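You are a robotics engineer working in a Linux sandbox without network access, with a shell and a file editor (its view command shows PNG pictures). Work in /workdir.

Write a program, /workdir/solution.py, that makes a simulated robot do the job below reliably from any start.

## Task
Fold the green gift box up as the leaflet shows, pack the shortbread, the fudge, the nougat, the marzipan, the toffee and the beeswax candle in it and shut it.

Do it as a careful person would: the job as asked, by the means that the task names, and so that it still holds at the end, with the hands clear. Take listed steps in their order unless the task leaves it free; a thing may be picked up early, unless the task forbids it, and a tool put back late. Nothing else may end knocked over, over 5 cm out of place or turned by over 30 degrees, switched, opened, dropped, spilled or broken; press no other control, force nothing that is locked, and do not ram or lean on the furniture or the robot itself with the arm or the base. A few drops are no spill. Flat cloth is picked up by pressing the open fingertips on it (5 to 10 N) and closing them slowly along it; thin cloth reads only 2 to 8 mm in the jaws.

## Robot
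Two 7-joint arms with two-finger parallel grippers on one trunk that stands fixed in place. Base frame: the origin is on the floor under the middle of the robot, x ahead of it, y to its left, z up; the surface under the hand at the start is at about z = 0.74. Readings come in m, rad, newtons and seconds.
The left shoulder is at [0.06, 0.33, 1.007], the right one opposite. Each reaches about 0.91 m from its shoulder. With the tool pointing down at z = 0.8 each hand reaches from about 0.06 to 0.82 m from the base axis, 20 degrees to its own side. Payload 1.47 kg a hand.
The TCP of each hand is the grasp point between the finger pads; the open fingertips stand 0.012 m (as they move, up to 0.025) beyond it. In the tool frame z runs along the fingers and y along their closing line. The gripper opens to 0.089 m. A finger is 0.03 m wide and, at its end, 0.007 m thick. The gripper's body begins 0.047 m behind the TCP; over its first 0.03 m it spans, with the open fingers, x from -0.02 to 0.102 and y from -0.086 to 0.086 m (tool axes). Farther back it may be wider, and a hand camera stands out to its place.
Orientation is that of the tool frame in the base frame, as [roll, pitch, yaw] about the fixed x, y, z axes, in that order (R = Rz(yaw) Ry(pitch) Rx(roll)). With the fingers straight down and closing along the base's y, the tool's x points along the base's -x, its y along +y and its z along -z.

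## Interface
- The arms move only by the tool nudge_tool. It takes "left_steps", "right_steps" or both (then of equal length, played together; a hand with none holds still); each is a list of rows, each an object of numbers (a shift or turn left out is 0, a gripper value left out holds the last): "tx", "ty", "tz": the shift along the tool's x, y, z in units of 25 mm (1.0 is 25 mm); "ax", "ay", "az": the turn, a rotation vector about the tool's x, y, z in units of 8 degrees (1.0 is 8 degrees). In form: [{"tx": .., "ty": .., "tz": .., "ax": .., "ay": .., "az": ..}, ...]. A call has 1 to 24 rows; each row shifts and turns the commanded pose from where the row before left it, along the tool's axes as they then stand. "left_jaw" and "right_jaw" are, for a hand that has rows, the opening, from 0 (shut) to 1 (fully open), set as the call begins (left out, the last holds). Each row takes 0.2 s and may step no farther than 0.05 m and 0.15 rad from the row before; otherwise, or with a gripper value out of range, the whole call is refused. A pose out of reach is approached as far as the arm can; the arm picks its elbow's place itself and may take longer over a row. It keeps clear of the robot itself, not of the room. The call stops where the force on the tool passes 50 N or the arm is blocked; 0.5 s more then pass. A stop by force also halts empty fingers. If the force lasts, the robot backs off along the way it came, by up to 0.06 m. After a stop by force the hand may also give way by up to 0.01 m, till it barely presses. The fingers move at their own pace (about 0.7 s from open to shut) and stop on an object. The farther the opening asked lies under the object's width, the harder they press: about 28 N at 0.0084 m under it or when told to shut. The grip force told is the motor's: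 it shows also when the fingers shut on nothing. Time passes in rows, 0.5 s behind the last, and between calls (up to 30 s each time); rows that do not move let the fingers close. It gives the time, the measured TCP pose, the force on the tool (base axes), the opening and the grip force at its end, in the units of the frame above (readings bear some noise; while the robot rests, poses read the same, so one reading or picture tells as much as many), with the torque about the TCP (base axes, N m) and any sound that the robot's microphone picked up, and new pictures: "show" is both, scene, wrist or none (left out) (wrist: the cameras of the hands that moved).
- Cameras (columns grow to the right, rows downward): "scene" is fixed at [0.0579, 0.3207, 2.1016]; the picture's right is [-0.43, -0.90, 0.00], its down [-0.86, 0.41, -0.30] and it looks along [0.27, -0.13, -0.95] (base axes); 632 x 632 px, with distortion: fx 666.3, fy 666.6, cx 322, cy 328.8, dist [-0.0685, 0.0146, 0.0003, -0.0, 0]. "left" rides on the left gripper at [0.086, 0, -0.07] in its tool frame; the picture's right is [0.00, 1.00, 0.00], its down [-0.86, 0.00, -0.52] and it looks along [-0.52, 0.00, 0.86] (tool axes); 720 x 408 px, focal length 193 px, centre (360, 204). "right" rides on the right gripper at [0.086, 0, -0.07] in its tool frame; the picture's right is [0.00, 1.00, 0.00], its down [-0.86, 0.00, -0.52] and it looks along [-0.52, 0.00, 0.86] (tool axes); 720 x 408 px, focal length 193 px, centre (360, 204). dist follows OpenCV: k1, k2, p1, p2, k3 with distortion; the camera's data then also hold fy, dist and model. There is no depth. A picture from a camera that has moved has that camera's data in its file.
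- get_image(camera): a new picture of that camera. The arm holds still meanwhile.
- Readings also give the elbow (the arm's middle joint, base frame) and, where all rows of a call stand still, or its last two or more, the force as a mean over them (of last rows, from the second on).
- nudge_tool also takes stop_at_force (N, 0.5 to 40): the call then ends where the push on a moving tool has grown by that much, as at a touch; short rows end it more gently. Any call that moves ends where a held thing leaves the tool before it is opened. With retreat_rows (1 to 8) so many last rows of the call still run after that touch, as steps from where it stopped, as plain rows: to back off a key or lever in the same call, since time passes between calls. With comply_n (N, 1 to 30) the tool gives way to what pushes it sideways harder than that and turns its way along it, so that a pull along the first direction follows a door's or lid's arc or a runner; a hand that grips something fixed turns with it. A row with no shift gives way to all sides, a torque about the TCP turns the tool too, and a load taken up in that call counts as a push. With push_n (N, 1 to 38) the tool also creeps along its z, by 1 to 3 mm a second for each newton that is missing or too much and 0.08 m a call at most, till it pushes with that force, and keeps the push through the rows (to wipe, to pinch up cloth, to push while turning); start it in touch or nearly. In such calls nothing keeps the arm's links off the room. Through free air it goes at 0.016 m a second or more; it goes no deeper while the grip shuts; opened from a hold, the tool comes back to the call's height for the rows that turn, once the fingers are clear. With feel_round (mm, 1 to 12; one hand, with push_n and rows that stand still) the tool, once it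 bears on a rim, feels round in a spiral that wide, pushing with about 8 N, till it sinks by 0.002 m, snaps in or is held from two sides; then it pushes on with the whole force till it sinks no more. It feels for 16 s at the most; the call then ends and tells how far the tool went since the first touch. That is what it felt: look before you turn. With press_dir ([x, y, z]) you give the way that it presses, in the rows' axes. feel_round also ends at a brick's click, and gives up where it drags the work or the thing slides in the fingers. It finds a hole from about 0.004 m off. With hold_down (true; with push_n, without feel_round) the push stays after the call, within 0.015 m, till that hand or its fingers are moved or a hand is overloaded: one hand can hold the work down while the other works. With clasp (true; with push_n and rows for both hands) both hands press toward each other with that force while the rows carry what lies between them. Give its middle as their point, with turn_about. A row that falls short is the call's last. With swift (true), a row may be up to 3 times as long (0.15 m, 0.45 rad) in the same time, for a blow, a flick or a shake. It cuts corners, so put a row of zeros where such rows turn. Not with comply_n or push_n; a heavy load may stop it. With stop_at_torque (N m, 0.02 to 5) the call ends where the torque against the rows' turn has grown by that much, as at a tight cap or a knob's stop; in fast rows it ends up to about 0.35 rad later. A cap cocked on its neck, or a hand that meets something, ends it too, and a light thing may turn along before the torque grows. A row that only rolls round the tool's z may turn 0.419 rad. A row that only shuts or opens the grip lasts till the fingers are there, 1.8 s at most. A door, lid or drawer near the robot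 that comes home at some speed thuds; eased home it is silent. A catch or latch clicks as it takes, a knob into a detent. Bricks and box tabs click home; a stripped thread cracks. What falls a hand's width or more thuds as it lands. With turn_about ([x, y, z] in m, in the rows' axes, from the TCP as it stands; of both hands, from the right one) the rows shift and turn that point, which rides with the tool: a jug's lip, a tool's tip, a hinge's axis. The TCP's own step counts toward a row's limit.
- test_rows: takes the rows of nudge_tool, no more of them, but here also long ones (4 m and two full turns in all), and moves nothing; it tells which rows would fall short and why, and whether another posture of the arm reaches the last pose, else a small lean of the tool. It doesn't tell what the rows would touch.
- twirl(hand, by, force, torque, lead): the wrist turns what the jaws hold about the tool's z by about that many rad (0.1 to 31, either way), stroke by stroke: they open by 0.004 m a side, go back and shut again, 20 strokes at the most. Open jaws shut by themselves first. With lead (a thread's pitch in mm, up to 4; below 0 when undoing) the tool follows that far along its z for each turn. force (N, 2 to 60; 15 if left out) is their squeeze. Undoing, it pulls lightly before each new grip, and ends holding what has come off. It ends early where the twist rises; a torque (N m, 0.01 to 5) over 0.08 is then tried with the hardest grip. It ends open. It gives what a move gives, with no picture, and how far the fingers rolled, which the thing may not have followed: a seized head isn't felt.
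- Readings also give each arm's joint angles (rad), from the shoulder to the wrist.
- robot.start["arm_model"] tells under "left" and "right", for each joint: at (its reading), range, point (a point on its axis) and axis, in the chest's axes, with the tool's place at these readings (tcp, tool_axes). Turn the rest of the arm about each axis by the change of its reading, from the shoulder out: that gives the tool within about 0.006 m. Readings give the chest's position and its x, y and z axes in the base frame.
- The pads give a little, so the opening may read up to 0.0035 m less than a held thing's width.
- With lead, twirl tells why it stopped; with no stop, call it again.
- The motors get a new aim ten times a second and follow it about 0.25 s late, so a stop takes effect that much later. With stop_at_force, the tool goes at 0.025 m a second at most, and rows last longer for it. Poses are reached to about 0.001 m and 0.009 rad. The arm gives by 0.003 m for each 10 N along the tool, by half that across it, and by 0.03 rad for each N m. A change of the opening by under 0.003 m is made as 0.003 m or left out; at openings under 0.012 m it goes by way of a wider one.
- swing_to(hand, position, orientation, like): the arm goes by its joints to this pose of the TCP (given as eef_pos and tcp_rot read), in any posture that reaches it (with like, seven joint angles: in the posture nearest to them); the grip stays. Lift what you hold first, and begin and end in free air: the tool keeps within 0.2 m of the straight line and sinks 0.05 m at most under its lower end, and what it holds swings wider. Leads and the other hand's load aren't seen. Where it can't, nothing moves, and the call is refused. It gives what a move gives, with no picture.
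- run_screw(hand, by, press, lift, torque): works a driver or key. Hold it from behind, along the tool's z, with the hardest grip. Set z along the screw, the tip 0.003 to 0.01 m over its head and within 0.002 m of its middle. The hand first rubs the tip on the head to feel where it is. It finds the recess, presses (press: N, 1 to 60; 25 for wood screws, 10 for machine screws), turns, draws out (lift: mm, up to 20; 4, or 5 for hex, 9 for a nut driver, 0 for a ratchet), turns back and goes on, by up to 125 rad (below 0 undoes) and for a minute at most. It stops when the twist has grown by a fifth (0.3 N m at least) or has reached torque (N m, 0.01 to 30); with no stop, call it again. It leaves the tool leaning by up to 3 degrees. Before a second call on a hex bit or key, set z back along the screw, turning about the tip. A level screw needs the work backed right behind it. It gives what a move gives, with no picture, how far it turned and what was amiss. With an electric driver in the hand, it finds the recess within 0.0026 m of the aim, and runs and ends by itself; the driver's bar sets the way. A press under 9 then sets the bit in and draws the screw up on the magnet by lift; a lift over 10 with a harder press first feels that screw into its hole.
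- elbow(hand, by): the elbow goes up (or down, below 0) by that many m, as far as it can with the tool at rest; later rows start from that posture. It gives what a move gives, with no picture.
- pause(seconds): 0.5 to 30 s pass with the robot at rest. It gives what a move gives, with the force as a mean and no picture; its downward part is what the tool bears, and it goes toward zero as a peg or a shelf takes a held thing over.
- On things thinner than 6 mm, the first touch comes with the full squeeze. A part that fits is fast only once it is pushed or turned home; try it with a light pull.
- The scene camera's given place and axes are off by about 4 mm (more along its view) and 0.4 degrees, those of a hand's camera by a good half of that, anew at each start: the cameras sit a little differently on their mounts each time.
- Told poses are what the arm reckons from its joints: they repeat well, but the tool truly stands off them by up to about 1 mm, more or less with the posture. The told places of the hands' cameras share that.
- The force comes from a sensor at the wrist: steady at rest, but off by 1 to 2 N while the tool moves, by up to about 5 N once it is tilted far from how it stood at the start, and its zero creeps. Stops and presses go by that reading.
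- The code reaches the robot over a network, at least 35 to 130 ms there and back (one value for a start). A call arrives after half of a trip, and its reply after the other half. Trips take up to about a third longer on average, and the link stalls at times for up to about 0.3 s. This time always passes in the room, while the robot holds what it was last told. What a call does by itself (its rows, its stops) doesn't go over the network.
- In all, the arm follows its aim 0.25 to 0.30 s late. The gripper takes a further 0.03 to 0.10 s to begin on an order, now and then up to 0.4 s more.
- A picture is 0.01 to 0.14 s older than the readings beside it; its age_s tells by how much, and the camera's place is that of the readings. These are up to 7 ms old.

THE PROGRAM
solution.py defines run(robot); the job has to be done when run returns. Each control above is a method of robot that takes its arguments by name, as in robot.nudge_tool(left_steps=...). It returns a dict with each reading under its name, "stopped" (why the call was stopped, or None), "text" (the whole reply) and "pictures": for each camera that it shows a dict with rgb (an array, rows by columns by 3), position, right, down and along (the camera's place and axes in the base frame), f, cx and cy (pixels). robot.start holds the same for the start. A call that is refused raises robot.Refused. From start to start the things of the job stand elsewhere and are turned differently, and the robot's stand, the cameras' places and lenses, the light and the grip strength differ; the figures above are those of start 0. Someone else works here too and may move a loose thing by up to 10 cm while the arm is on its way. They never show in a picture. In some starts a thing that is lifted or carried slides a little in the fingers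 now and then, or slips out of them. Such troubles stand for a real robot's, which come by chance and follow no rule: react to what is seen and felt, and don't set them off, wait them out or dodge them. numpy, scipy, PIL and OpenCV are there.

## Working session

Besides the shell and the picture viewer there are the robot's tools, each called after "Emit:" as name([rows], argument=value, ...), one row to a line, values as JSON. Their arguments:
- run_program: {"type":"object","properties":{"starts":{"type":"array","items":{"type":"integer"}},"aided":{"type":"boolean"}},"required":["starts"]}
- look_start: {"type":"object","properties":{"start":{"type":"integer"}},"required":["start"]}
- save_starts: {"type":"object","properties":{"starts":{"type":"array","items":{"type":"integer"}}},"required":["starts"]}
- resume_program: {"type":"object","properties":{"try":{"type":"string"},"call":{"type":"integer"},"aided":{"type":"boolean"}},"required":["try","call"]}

Start 0 reads:
clock: 0.0
left_eef_pos: [0.3963, 0.2393, 1.0814]
left_tcp_rot: [-3.141, 0.002, -3.14]
left_ft_force: [0.1, 0.2, 0.0]
left_torque: [-0.02, 0.01, 0.0]
left_gripper_width: 0.0887
left_finger_force: 0.1
left_joint angles: [1.084, -0.567, -0.602, 2.124, -0.312, 1.504, -2.56]
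left_elbow: [0.0299, 0.4511, 1.2768]
right_eef_pos: [0.4516, -0.1005, 0.9976]
right_tcp_rot: [-3.14, 0.0, -3.14]
right_ft_force: [0.2, 0.2, 0.0]
right_torque: [-0.02, 0.03, 0.01]
right_gripper_width: 0.0887
right_finger_force: 0.1
right_joint angles: [0.456, -0.07, 0.073, 2.03, 0.003, 1.182, -2.616]
right_elbow: [0.0869, -0.3129, 1.3029]
chest position: [0.0001, -0.0001, 1.0069]
chest axes: [[1.0, 0.0, 0.0], [0.0, 1.0, 0.0], [0.0, 0.0, 1.0]]
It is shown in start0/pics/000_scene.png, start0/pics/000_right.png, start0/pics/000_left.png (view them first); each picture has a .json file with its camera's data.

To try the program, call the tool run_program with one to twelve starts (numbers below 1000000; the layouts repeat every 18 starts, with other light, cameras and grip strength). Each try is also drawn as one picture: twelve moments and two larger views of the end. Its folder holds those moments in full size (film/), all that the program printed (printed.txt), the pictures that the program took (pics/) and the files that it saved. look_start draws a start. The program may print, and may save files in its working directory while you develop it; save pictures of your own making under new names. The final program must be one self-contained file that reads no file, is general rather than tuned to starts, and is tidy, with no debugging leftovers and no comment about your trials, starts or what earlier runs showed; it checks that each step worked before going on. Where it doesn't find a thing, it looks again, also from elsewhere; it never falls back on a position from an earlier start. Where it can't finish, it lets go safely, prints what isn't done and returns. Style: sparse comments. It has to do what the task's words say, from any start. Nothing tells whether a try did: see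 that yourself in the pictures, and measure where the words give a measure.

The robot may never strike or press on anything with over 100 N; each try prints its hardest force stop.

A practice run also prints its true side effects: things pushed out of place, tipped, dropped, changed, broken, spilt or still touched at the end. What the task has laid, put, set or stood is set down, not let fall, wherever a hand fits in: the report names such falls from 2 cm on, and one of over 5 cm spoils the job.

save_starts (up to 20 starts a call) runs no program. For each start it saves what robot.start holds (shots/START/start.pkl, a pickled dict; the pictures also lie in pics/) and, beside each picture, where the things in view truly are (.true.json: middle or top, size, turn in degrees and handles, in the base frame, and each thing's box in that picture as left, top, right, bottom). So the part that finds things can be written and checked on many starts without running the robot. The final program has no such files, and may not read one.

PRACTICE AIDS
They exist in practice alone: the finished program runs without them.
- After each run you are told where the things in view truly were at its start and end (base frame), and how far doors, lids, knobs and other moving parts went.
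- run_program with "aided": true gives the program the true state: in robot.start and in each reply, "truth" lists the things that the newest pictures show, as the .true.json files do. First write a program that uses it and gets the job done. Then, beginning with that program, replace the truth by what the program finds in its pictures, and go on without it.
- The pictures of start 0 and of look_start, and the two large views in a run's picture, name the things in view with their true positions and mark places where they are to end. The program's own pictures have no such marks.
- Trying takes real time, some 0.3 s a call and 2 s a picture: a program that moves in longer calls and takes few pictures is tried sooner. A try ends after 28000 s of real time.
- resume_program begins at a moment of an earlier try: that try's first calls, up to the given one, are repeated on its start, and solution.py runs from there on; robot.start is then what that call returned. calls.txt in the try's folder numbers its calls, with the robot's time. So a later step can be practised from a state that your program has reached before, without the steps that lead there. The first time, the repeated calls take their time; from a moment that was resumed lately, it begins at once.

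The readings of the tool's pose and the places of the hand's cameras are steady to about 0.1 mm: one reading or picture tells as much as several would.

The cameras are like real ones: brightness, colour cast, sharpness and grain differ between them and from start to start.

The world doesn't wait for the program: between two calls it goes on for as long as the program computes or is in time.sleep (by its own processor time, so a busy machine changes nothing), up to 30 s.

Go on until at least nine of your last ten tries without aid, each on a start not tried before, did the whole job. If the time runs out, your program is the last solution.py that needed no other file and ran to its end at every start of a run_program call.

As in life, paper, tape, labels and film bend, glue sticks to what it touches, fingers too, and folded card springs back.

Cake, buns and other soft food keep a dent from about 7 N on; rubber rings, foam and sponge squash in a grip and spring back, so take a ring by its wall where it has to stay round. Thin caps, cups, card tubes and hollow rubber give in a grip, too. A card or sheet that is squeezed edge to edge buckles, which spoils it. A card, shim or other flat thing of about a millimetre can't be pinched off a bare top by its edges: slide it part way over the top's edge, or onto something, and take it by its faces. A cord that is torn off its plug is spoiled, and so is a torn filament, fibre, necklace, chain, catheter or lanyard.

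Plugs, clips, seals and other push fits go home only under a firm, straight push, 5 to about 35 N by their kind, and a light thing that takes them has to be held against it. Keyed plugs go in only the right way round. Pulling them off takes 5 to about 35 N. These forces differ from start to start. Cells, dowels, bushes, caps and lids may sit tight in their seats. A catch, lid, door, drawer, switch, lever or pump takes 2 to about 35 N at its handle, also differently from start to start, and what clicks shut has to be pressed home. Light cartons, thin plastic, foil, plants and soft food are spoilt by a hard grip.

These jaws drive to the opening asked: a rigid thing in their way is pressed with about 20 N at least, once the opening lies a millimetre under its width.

```bash
cd /workdir; ls -laR . | head -50; nproc; free -g; python3 -c "import cv2, numpy, scipy; print(cv2.__version__, numpy.__version__, scipy.__version__)"
```

```text
.:
total 16
drwxr-xr-x  4 agent agent 4096 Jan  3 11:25 .
drwxr-xr-x 22 root  root  4096 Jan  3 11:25 ..
drwxr-xr-x  2 agent agent 4096 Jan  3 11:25 pics
drwxr-xr-x  3 agent agent 4096 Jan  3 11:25 start0

./pics:
total 8
drwxr-xr-x 2 agent agent 4096 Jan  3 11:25 .
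drwxr-xr-x 4 agent agent 4096 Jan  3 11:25 ..

./start0:
total 12
drwxr-xr-x 3 agent agent 4096 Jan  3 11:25 .
drwxr-xr-x 4 agent agent 4096 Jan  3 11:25 ..
drwxr-xr-x 2 agent agent 4096 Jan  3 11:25 pics

./start0/pics:
total 1640
drwxr-xr-x 2 agent agent   4096 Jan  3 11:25 .
drwxr-xr-x 3 agent agent   4096 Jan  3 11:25 ..
-rw-r--r-- 1 agent agent    195 Jan  1  1970 000_left.json
-rw-r--r-- 1 agent agent 522939 Jan  1  1970 000_left.png
-rw-r--r-- 1 agent agent    194 Jan  1  1970 000_right.json
-rw-r--r-- 1 agent agent 479424 Jan  1  1970 000_right.png
-rw-r--r-- 1 agent agent    274 Jan  1  1970 000_scene.json
-rw-r--r-- 1 agent agent 648684 Jan  1  1970 000_scene.png
2
               total        used        free      shared  buff/cache   available
Mem:               3           0           3           0           0           3
Swap:              0           0           0
4.12.0 2.3.5 1.16.1
```

View /workdir/start0/pics/000_scene.png

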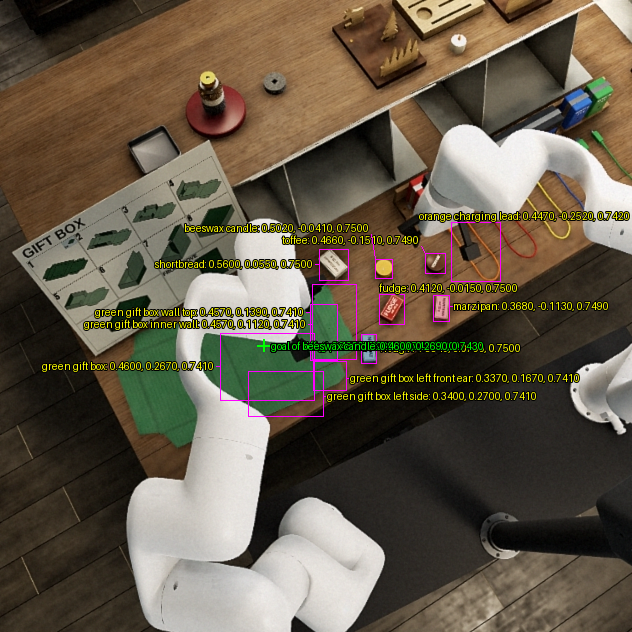

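View /workdir/start0/pics/000_right.png

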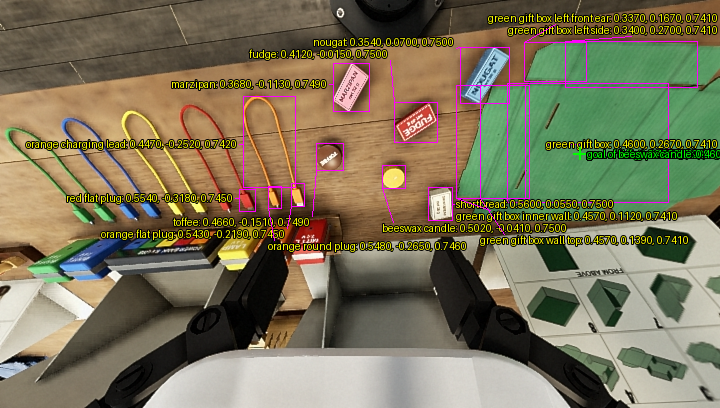

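View /workdir/start0/pics/000_left.png

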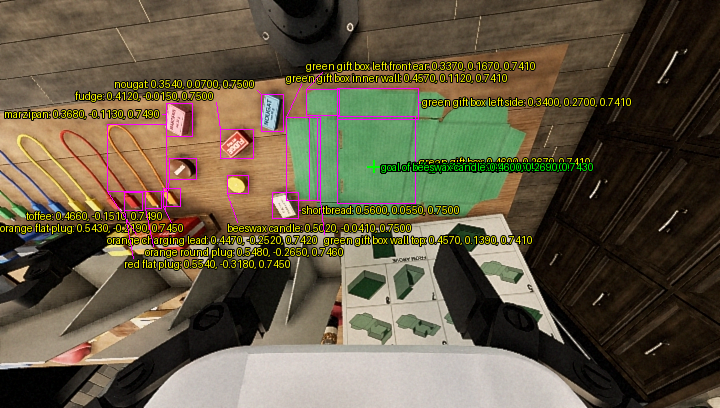

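Emit:
save_starts(starts=[0,1,2,3,4,5,6,7,8,9,10,11,12,13,14,15,16,17])

```text
shots/0: start.pkl, pics/000_scene.true.json, pics/000_right.true.json, pics/000_left.true.json
shots/1: start.pkl, pics/000_scene.true.json, pics/000_right.true.json, pics/000_left.true.json
shots/2: start.pkl, pics/000_scene.true.json, pics/000_right.true.json, pics/000_left.true.json
shots/3: start.pkl, pics/000_scene.true.json, pics/000_right.true.json, pics/000_left.true.json
shots/4: start.pkl, pics/000_scene.true.json, pics/000_right.true.json, pics/000_left.true.json
shots/5: start.pkl, pics/000_scene.true.json, pics/000_right.true.json, pics/000_left.true.json
shots/6: start.pkl, pics/000_scene.true.json, pics/000_right.true.json, pics/000_left.true.json
shots/7: start.pkl, pics/000_scene.true.json, pics/000_right.true.json, pics/000_left.true.json
shots/8: start.pkl, pics/000_scene.true.json, pics/000_right.true.json, pics/000_left.true.json
shots/9: start.pkl, pics/000_scene.true.json, pics/000_right.true.json, pics/000_left.true.json
shots/10: start.pkl, pics/000_scene.true.json, pics/000_right.true.json, pics/000_left.true.json
shots/11: start.pkl, pics/000_scene.true.json, pics/000_right.true.json, pics/000_left.true.json
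shots/12: start.pkl, pics/000_scene.true.json, pics/000_right.true.json, pics/000_left.true.json
shots/13: start.pkl, pics/000_scene.true.json, pics/000_right.true.json, pics/000_left.true.json
shots/14: start.pkl, pics/000_scene.true.json, pics/000_right.true.json, pics/000_left.true.json
shots/15: start.pkl, pics/000_scene.true.json, pics/000_right.true.json, pics/000_left.true.json
shots/16: start.pkl, pics/000_scene.true.json, pics/000_right.true.json, pics/000_left.true.json
shots/17: start.pkl, pics/000_scene.true.json, pics/000_right.true.json, pics/000_left.true.json
```

```bash
cd /workdir; cat start0/pics/*.json; ls -R shots | head -40
```

```text
{"position": [0.3107, 0.2396, 1.1516], "right": [-0.0016, 1.0, 0.0016], "down": [0.8554, 0.0005, 0.5179], "along": [0.5179, 0.0022, -0.8554], "f": 193.0, "cx": 360.0, "cy": 204.0, "age_s": 0.109}{"position": [0.3665, -0.1005, 1.0669], "right": [-0.0032, 1.0, -0.0019], "down": [0.8562, 0.0037, 0.5165], "along": [0.5165, 0.0, -0.8562], "f": 193.0, "cx": 360.0, "cy": 204.0, "age_s": 0.093}{"position": [0.0579, 0.3207, 2.1016], "right": [-0.4275, -0.904, 0.0], "down": [-0.8632, 0.4082, -0.2972], "along": [0.2687, -0.1271, -0.9548], "f": 666.3, "cx": 322.0, "cy": 328.8, "fy": 666.6, "dist": [-0.0685, 0.0146, 0.0003, -0.0, 0], "model": "radial", "age_s": 0.114}shots:
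0
1
10
11
12
13
14
15
16
17
2
3
4
5
6
7
8
9

shots/0:
pics
start.pkl

shots/0/pics:
000_left.json
000_left.png
000_left.true.json
000_right.json
000_right.png
000_right.true.json
000_scene.json
000_scene.png
000_scene.true.json

shots/1:
pics
start.pkl

shots/1/pics:
```

```bash
cd /workdir; cat shots/0/pics/000_scene.true.json; echo; cat shots/0/pics/000_left.true.json; echo; python3 -c "
import pickle
s=pickle.load(open('shots/0/start.pkl','rb'))
for k,v in s.items():
    if k=='pictures':
        for c,p in v.items(): print(c,{a:(b if a!='rgb' else b.shape) for a,b in p.items()})
    else: print(k,v)
"
```

```text
{"time_s": 0.0, "things": [{"name": "green gift box", "centre": [0.46, 0.267, 0.741], "size": [0.193, 0.153, 0.003], "yaw": -1.0, "tilt": 0, "foot_top_z": [0.74, 0.743], "box": [220, 333, 314, 400]}, {"name": "shortbread", "centre": [0.56, 0.055, 0.75], "size": [0.058, 0.036, 0.02], "yaw": 16.0, "tilt": 0, "foot_top_z": [0.74, 0.76], "box": [319, 249, 348, 280]}, {"name": "green gift box inside", "top": [0.46, 0.269, 0.743], "size": [0.166, 0.116], "yaw": -1.0}, {"name": "fudge", "centre": [0.412, -0.015, 0.75], "size": [0.056, 0.03, 0.02], "yaw": -56.0, "tilt": 0, "foot_top_z": [0.74, 0.76], "box": [379, 294, 404, 324]}, {"name": "nougat", "centre": [0.354, 0.07, 0.75], "size": [0.058, 0.026, 0.02], "yaw": 158.0, "tilt": 0, "foot_top_z": [0.74, 0.76], "box": [361, 334, 376, 363]}, {"name": "marzipan", "centre": [0.368, -0.113, 0.749], "size": [0.052, 0.028, 0.019], "yaw": 147.0, "tilt": 0, "foot_top_z": [0.74, 0.759], "box": [433, 295, 449, 321]}, {"name": "toffee", "centre": [0.466, -0.151, 0.749], "size": [0.043, 0.043, 0.019], "yaw": -55.0, "tilt": 0, "foot_top_z": [0.74, 0.759], "box": [425, 253, 445, 273]}, {"name": "beeswax candle", "centre": [0.502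, -0.041, 0.75], "size": [0.038, 0.038, 0.021], "yaw": 131.0, "tilt": 0, "foot_top_z": [0.74, 0.761], "box": [375, 259, 392, 278]}, {"name": "orange flat plug", "centre": [0.543, -0.219, 0.745], "size": [0.017, 0.011, 0.048], "yaw": -84.0, "tilt": 90, "foot_top_z": [0.74, 0.751]}, {"name": "orange charging lead", "centre": [0.447, -0.252, 0.742], "corners": [[0.384, -0.24, 0.742], [0.391, -0.274, 0.742], [0.526, -0.267, 0.746], [0.521, -0.221, 0.745]], "top_z": 0.746, "box": [451, 222, 500, 281]}, {"name": "orange round plug", "centre": [0.548, -0.265, 0.746], "size": [0.013, 0.012, 0.048], "yaw": -84.0, "tilt": 90, "foot_top_z": [0.74, 0.752]}, {"name": "green gift box inner wall", "centre": [0.457, 0.112, 0.741], "handles": [[0.456, 0.096, 0.741]], "moves": "turns", "axis": [-1.0, 0.02, 0.0], "pivot": [0.457, 0.135, 0.741], "now": -0.0, "shut_open": [90.0, 0.0], "box": [312, 284, 356, 359]}, {"name": "green gift box left side", "centre": [0.34, 0.27, 0.741], "moves": "turns", "axis": [0.02, 1.0, 0.0], "pivot": [0.364, 0.269, 0.741], "now": -0.0, "shut_open": [90.0, 0.0], "box": [248, 371, 323, 416]}, {"name": "red flat plug", "centre": [0.554, -0.318, 0.745], "size": [0.017, 0.011, 0.048], "yaw": -84.0, "tilt": 90, "foot_top_z": [0.74, 0.751]}, {"name": "green gift box wall top", "centre": [0.457, 0.139, 0.741], "moves": "turns", "axis": [-1.0, 0.02, 0.0], "pivot": [0.457, 0.142, 0.741], "now": -0.0, "shut_open": [90.0, 0.0], "box": [310, 304, 337, 360]}, {"name": "green gift box left front ear", "centre": [0.337, 0.167, 0.741], "handles": [[0.347, 0.144, 0.741]], "moves": "turns", "axis": [-1.0, 0.02, 0.0], "pivot": [0.337, 0.196, 0.741], "now": -0.0, "shut_open": [90.0, 0.0], "box": [313, 361, 346, 390]}]}
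{"time_s": 0.0, "things": [{"name": "green gift box", "centre": [0.46, 0.267, 0.741], "size": [0.193, 0.153, 0.003], "yaw": -1.0, "tilt": 0, "foot_top_z": [0.74, 0.743], "box": [337, 116, 415, 203]}, {"name": "shortbread", "centre": [0.56, 0.055, 0.75], "size": [0.058, 0.036, 0.02], "yaw": 16.0, "tilt": 0, "foot_top_z": [0.74, 0.76], "box": [272, 192, 298, 218]}, {"name": "green gift box inside", "top": [0.46, 0.269, 0.743], "size": [0.166, 0.116], "yaw": -1.0}, {"name": "fudge", "centre": [0.412, -0.015, 0.75], "size": [0.056, 0.03, 0.02], "yaw": -56.0, "tilt": 0, "foot_top_z": [0.74, 0.76], "box": [220, 129, 253, 158]}, {"name": "nougat", "centre": [0.354, 0.07, 0.75], "size": [0.058, 0.026, 0.02], "yaw": 158.0, "tilt": 0, "foot_top_z": [0.74, 0.76], "box": [261, 94, 283, 131]}, {"name": "marzipan", "centre": [0.368, -0.113, 0.749], "size": [0.052, 0.028, 0.019], "yaw": 147.0, "tilt": 0, "foot_top_z": [0.74, 0.759], "box": [166, 103, 192, 136]}, {"name": "toffee", "centre": [0.466, -0.151, 0.749], "size": [0.043, 0.043, 0.019], "yaw": -55.0, "tilt": 0, "foot_top_z": [0.74, 0.759], "box": [169, 158, 196, 179]}, {"name": "beeswax candle", "centre": [0.502, -0.041, 0.75], "size": [0.038, 0.038, 0.021], "yaw": 131.0, "tilt": 0, "foot_top_z": [0.74, 0.761], "box": [227, 175, 248, 193]}, {"name": "orange flat plug", "centre": [0.543, -0.219, 0.745], "size": [0.017, 0.011, 0.048], "yaw": -84.0, "tilt": 90, "foot_top_z": [0.74, 0.751], "box": [163, 188, 180, 206]}, {"name": "orange charging lead", "centre": [0.447, -0.252, 0.742], "corners": [[0.384, -0.24, 0.742], [0.391, -0.274, 0.742], [0.526, -0.267, 0.746], [0.521, -0.221, 0.745]], "top_z": 0.746, "box": [107, 124, 166, 191]}, {"name": "orange round plug", "centre": [0.548, -0.265, 0.746], "size": [0.013, 0.012, 0.048], "yaw":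 -84.0, "tilt": 90, "foot_top_z": [0.74, 0.752], "box": [145, 191, 161, 208]}, {"name": "green gift box inner wall", "centre": [0.457, 0.112, 0.741], "handles": [[0.456, 0.096, 0.741]], "moves": "turns", "axis": [-1.0, 0.02, 0.0], "pivot": [0.457, 0.135, 0.741], "now": -0.0, "shut_open": [90.0, 0.0], "box": [286, 117, 317, 200]}, {"name": "green gift box left side", "centre": [0.34, 0.27, 0.741], "moves": "turns", "axis": [0.02, 1.0, 0.0], "pivot": [0.364, 0.269, 0.741], "now": -0.0, "shut_open": [90.0, 0.0], "box": [337, 88, 418, 119]}, {"name": "red flat plug", "centre": [0.554, -0.318, 0.745], "size": [0.017, 0.011, 0.048], "yaw": -84.0, "tilt": 90, "foot_top_z": [0.74, 0.751], "box": [124, 192, 142, 210]}, {"name": "green gift box wall top", "centre": [0.457, 0.139, 0.741], "moves": "turns", "axis": [-1.0, 0.02, 0.0], "pivot": [0.457, 0.142, 0.741], "now": -0.0, "shut_open": [90.0, 0.0], "box": [309, 117, 320, 200]}, {"name": "green gift box left front ear", "centre": [0.337, 0.167, 0.741], "handles": [[0.347, 0.144, 0.741]], "moves": "turns", "axis": [-1.0, 0.02, 0.0], "pivot": [0.337, 0.196, 0.741], "now": -0.0, "shut_open": [90.0, 0.0], "box": [306, 89, 339, 115]}]}
stopped None
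text clock: 0.0
left_eef_pos: [0.3963, 0.2393, 1.0814]
left_tcp_rot: [-3.141, 0.002, -3.14]
left_ft_force: [0.1, 0.2, 0.0]
left_torque: [-0.02, 0.01, 0.0]
left_gripper_width: 0.0887
left_finger_force: 0.1
left_joint angles: [1.084, -0.567, -0.602, 2.124, -0.312, 1.504, -2.56]
left_elbow: [0.0299, 0.4511, 1.2768]
right_eef_pos: [0.4516, -0.1005, 0.9976]
right_tcp_rot: [-3.14, 0.0, -3.14]
right_ft_force: [0.2, 0.2, 0.0]
right_torque: [-0.02, 0.03, 0.01]
right_gripper_width: 0.0887
right_finger_force: 0.1
right_joint angles: [0.456, -0.07, 0.073, 2.03, 0.003, 1.182, -2.616]
right_elbow: [0.0869, -0.3129, 1.3029]
chest position: [0.0001, -0.0001, 1.0069]
chest axes: [[1.0, 0.0, 0.0], [0.0, 1.0, 0.0], [0.0, 0.0, 1.0]]
clock 0.0
left_eef_pos [0.3963, 0.2393, 1.0814]
left_tcp_rot [-3.141, 0.002, -3.14]
left_ft_force [0.1, 0.2, 0.0]
left_torque [-0.02, 0.01, 0.0]
left_gripper_width 0.0887
left_finger_force 0.1
left_joint angles [1.084, -0.567, -0.602, 2.124, -0.312, 1.504, -2.56]
left_elbow [0.0299, 0.4511, 1.2768]
right_eef_pos [0.4516, -0.1005, 0.9976]
right_tcp_rot [-3.14, 0.0, -3.14]
right_ft_force [0.2, 0.2, 0.0]
right_torque [-0.02, 0.03, 0.01]
right_gripper_width 0.0887
right_finger_force 0.1
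right_joint angles [0.456, -0.07, 0.073, 2.03, 0.003, 1.182, -2.616]
right_elbow [0.0869, -0.3129, 1.3029]
chest position [0.0001, -0.0001, 1.0069]
chest axes [[1.0, 0.0, 0.0], [0.0, 1.0, 0.0], [0.0, 0.0, 1.0]]
scene {'position': array([0.0579, 0.3207, 2.1016]), 'right': array([-0.4275, -0.904 ,  0.    ]), 'down': array([-0.8632,  0.4082, -0.2972]), 'along': array([ 0.2687, -0.1271, -0.9548]), 'f': 666.3, 'cx': 322.0, 'cy': 328.8, 'fy': 666.6, 'dist': array([-0.0685,  0.0146,  0.0003, -0.    ,  0.    ]), 'model': 'radial', 'age_s': 0.114, 'rgb': (632, 632, 3)}
right {'position': array([ 0.3665, -0.1005,  1.0669]), 'right': array([-0.0032,  1.    , -0.0019]), 'down': array([0.8562, 0.0037, 0.5165]), 'along': array([ 0.5165,  0.    , -0.8562]), 'f': 193.0, 'cx': 360.0, 'cy': 204.0, 'age_s': 0.093, 'rgb': (408, 720, 3)}
left {'position': array([0.3107, 0.2396, 1.1516]), 'right': array([-0.0016,  1.    ,  0.0016]), 'down': array([8.554e-01, 5.000e-04, 5.179e-01]), 'along': array([ 0.5179,  0.0022, -0.8554]), 'f': 193.0, 'cx': 360.0, 'cy': 204.0, 'age_s': 0.109, 'rgb': (408, 720, 3)}
arm_model {'left': {'at': [1.08402, -0.56793, -0.60196, 2.12459, -0.31172, 1.50395, -2.56005], 'range': [[-3.05433, 3.05433], [-2.02458, 2.05949], [-3.05433, 3.05433], [-0.05236, 3.15905], [-3.05433, 3.05433], [-1.65806, 3.10669], [-3.05433, 3.05433]], 'point': [[0.06, 0.33, 0.0], [0.06, 0.33, 0.0], [-0.0137, 0.4693, 0.247], [0.0296, 0.451, 0.2703], [0.3325, 0.2807, 0.3212], [0.3325, 0.2807, 0.3212], [0.3962, 0.2391, 0.2243]], 'axis': [[0.0, 0.0, -1.0], [0.8839, 0.4677, 0.0], [0.2516, -0.4754, -0.843], [0.5053, 0.8074, -0.3046], [-0.8344, 0.5471, 0.0663], [0.5484, 0.8362, 0.0014], [-0.0013, -0.0009, 1.0]], 'slides': [False, False, False, False, False, False, False], 'tcp': [0.3963, 0.2392, 0.0745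], 'tool_axes': [[-1.0, -0.001, -0.0013], [-0.001, 1.0, 0.0009], [0.0013, 0.0009, -1.0]]}, 'right': {'at': [0.45466, -0.06981, 0.07383, 2.03052, 0.00349, 1.18229, -2.61677], 'range': [[-3.05433, 3.05433], [-2.02458, 2.05949], [-3.05433, 3.05433], [-0.05236, 3.15905], [-3.05433, 3.05433], [-1.65806, 3.10669], [-3.05433, 3.05433]], 'point': [[0.06, -0.33, 0.0], [0.06, -0.33, 0.0], [0.0416, -0.339, 0.2923], [0.0869, -0.3126, 0.2959], [0.386, -0.1383, 0.2374], [0.386, -0.1383, 0.2374], [0.4517, -0.1003, 0.1402]], 'axis': [[0.0, 0.0, 1.0], [-0.4392, 0.8984, 0.0], [-0.0627, -0.0306, 0.9976], [-0.5041, 0.8636, -0.0051], [0.7997, 0.4646, -0.3803], [-0.503, 0.8643, -0.002], [-0.0004, -0.0025, -1.0]], 'slides': [False, False, False, False, False, False, False], 'tcp': [0.4516, -0.1007, -0.0096], 'tool_axes': [[-1.0, -0.0022, 0.0004], [-0.0022, 1.0, -0.0025], [-0.0004, -0.0025, -1.0]]}}
```

```bash
cd /workdir; python3 -c "
from PIL import Image
W=Image.new('RGB',(632*3,632*2))
for j in range(3):
  for i in range(6):
    W.paste(Image.open(f'shots/{i+6*j}/pics/000_scene.png'),((i%3)*632,(i//3)*632))
  W.save(f'pics/m{j}.png')
"
```

```text
(no output)
```

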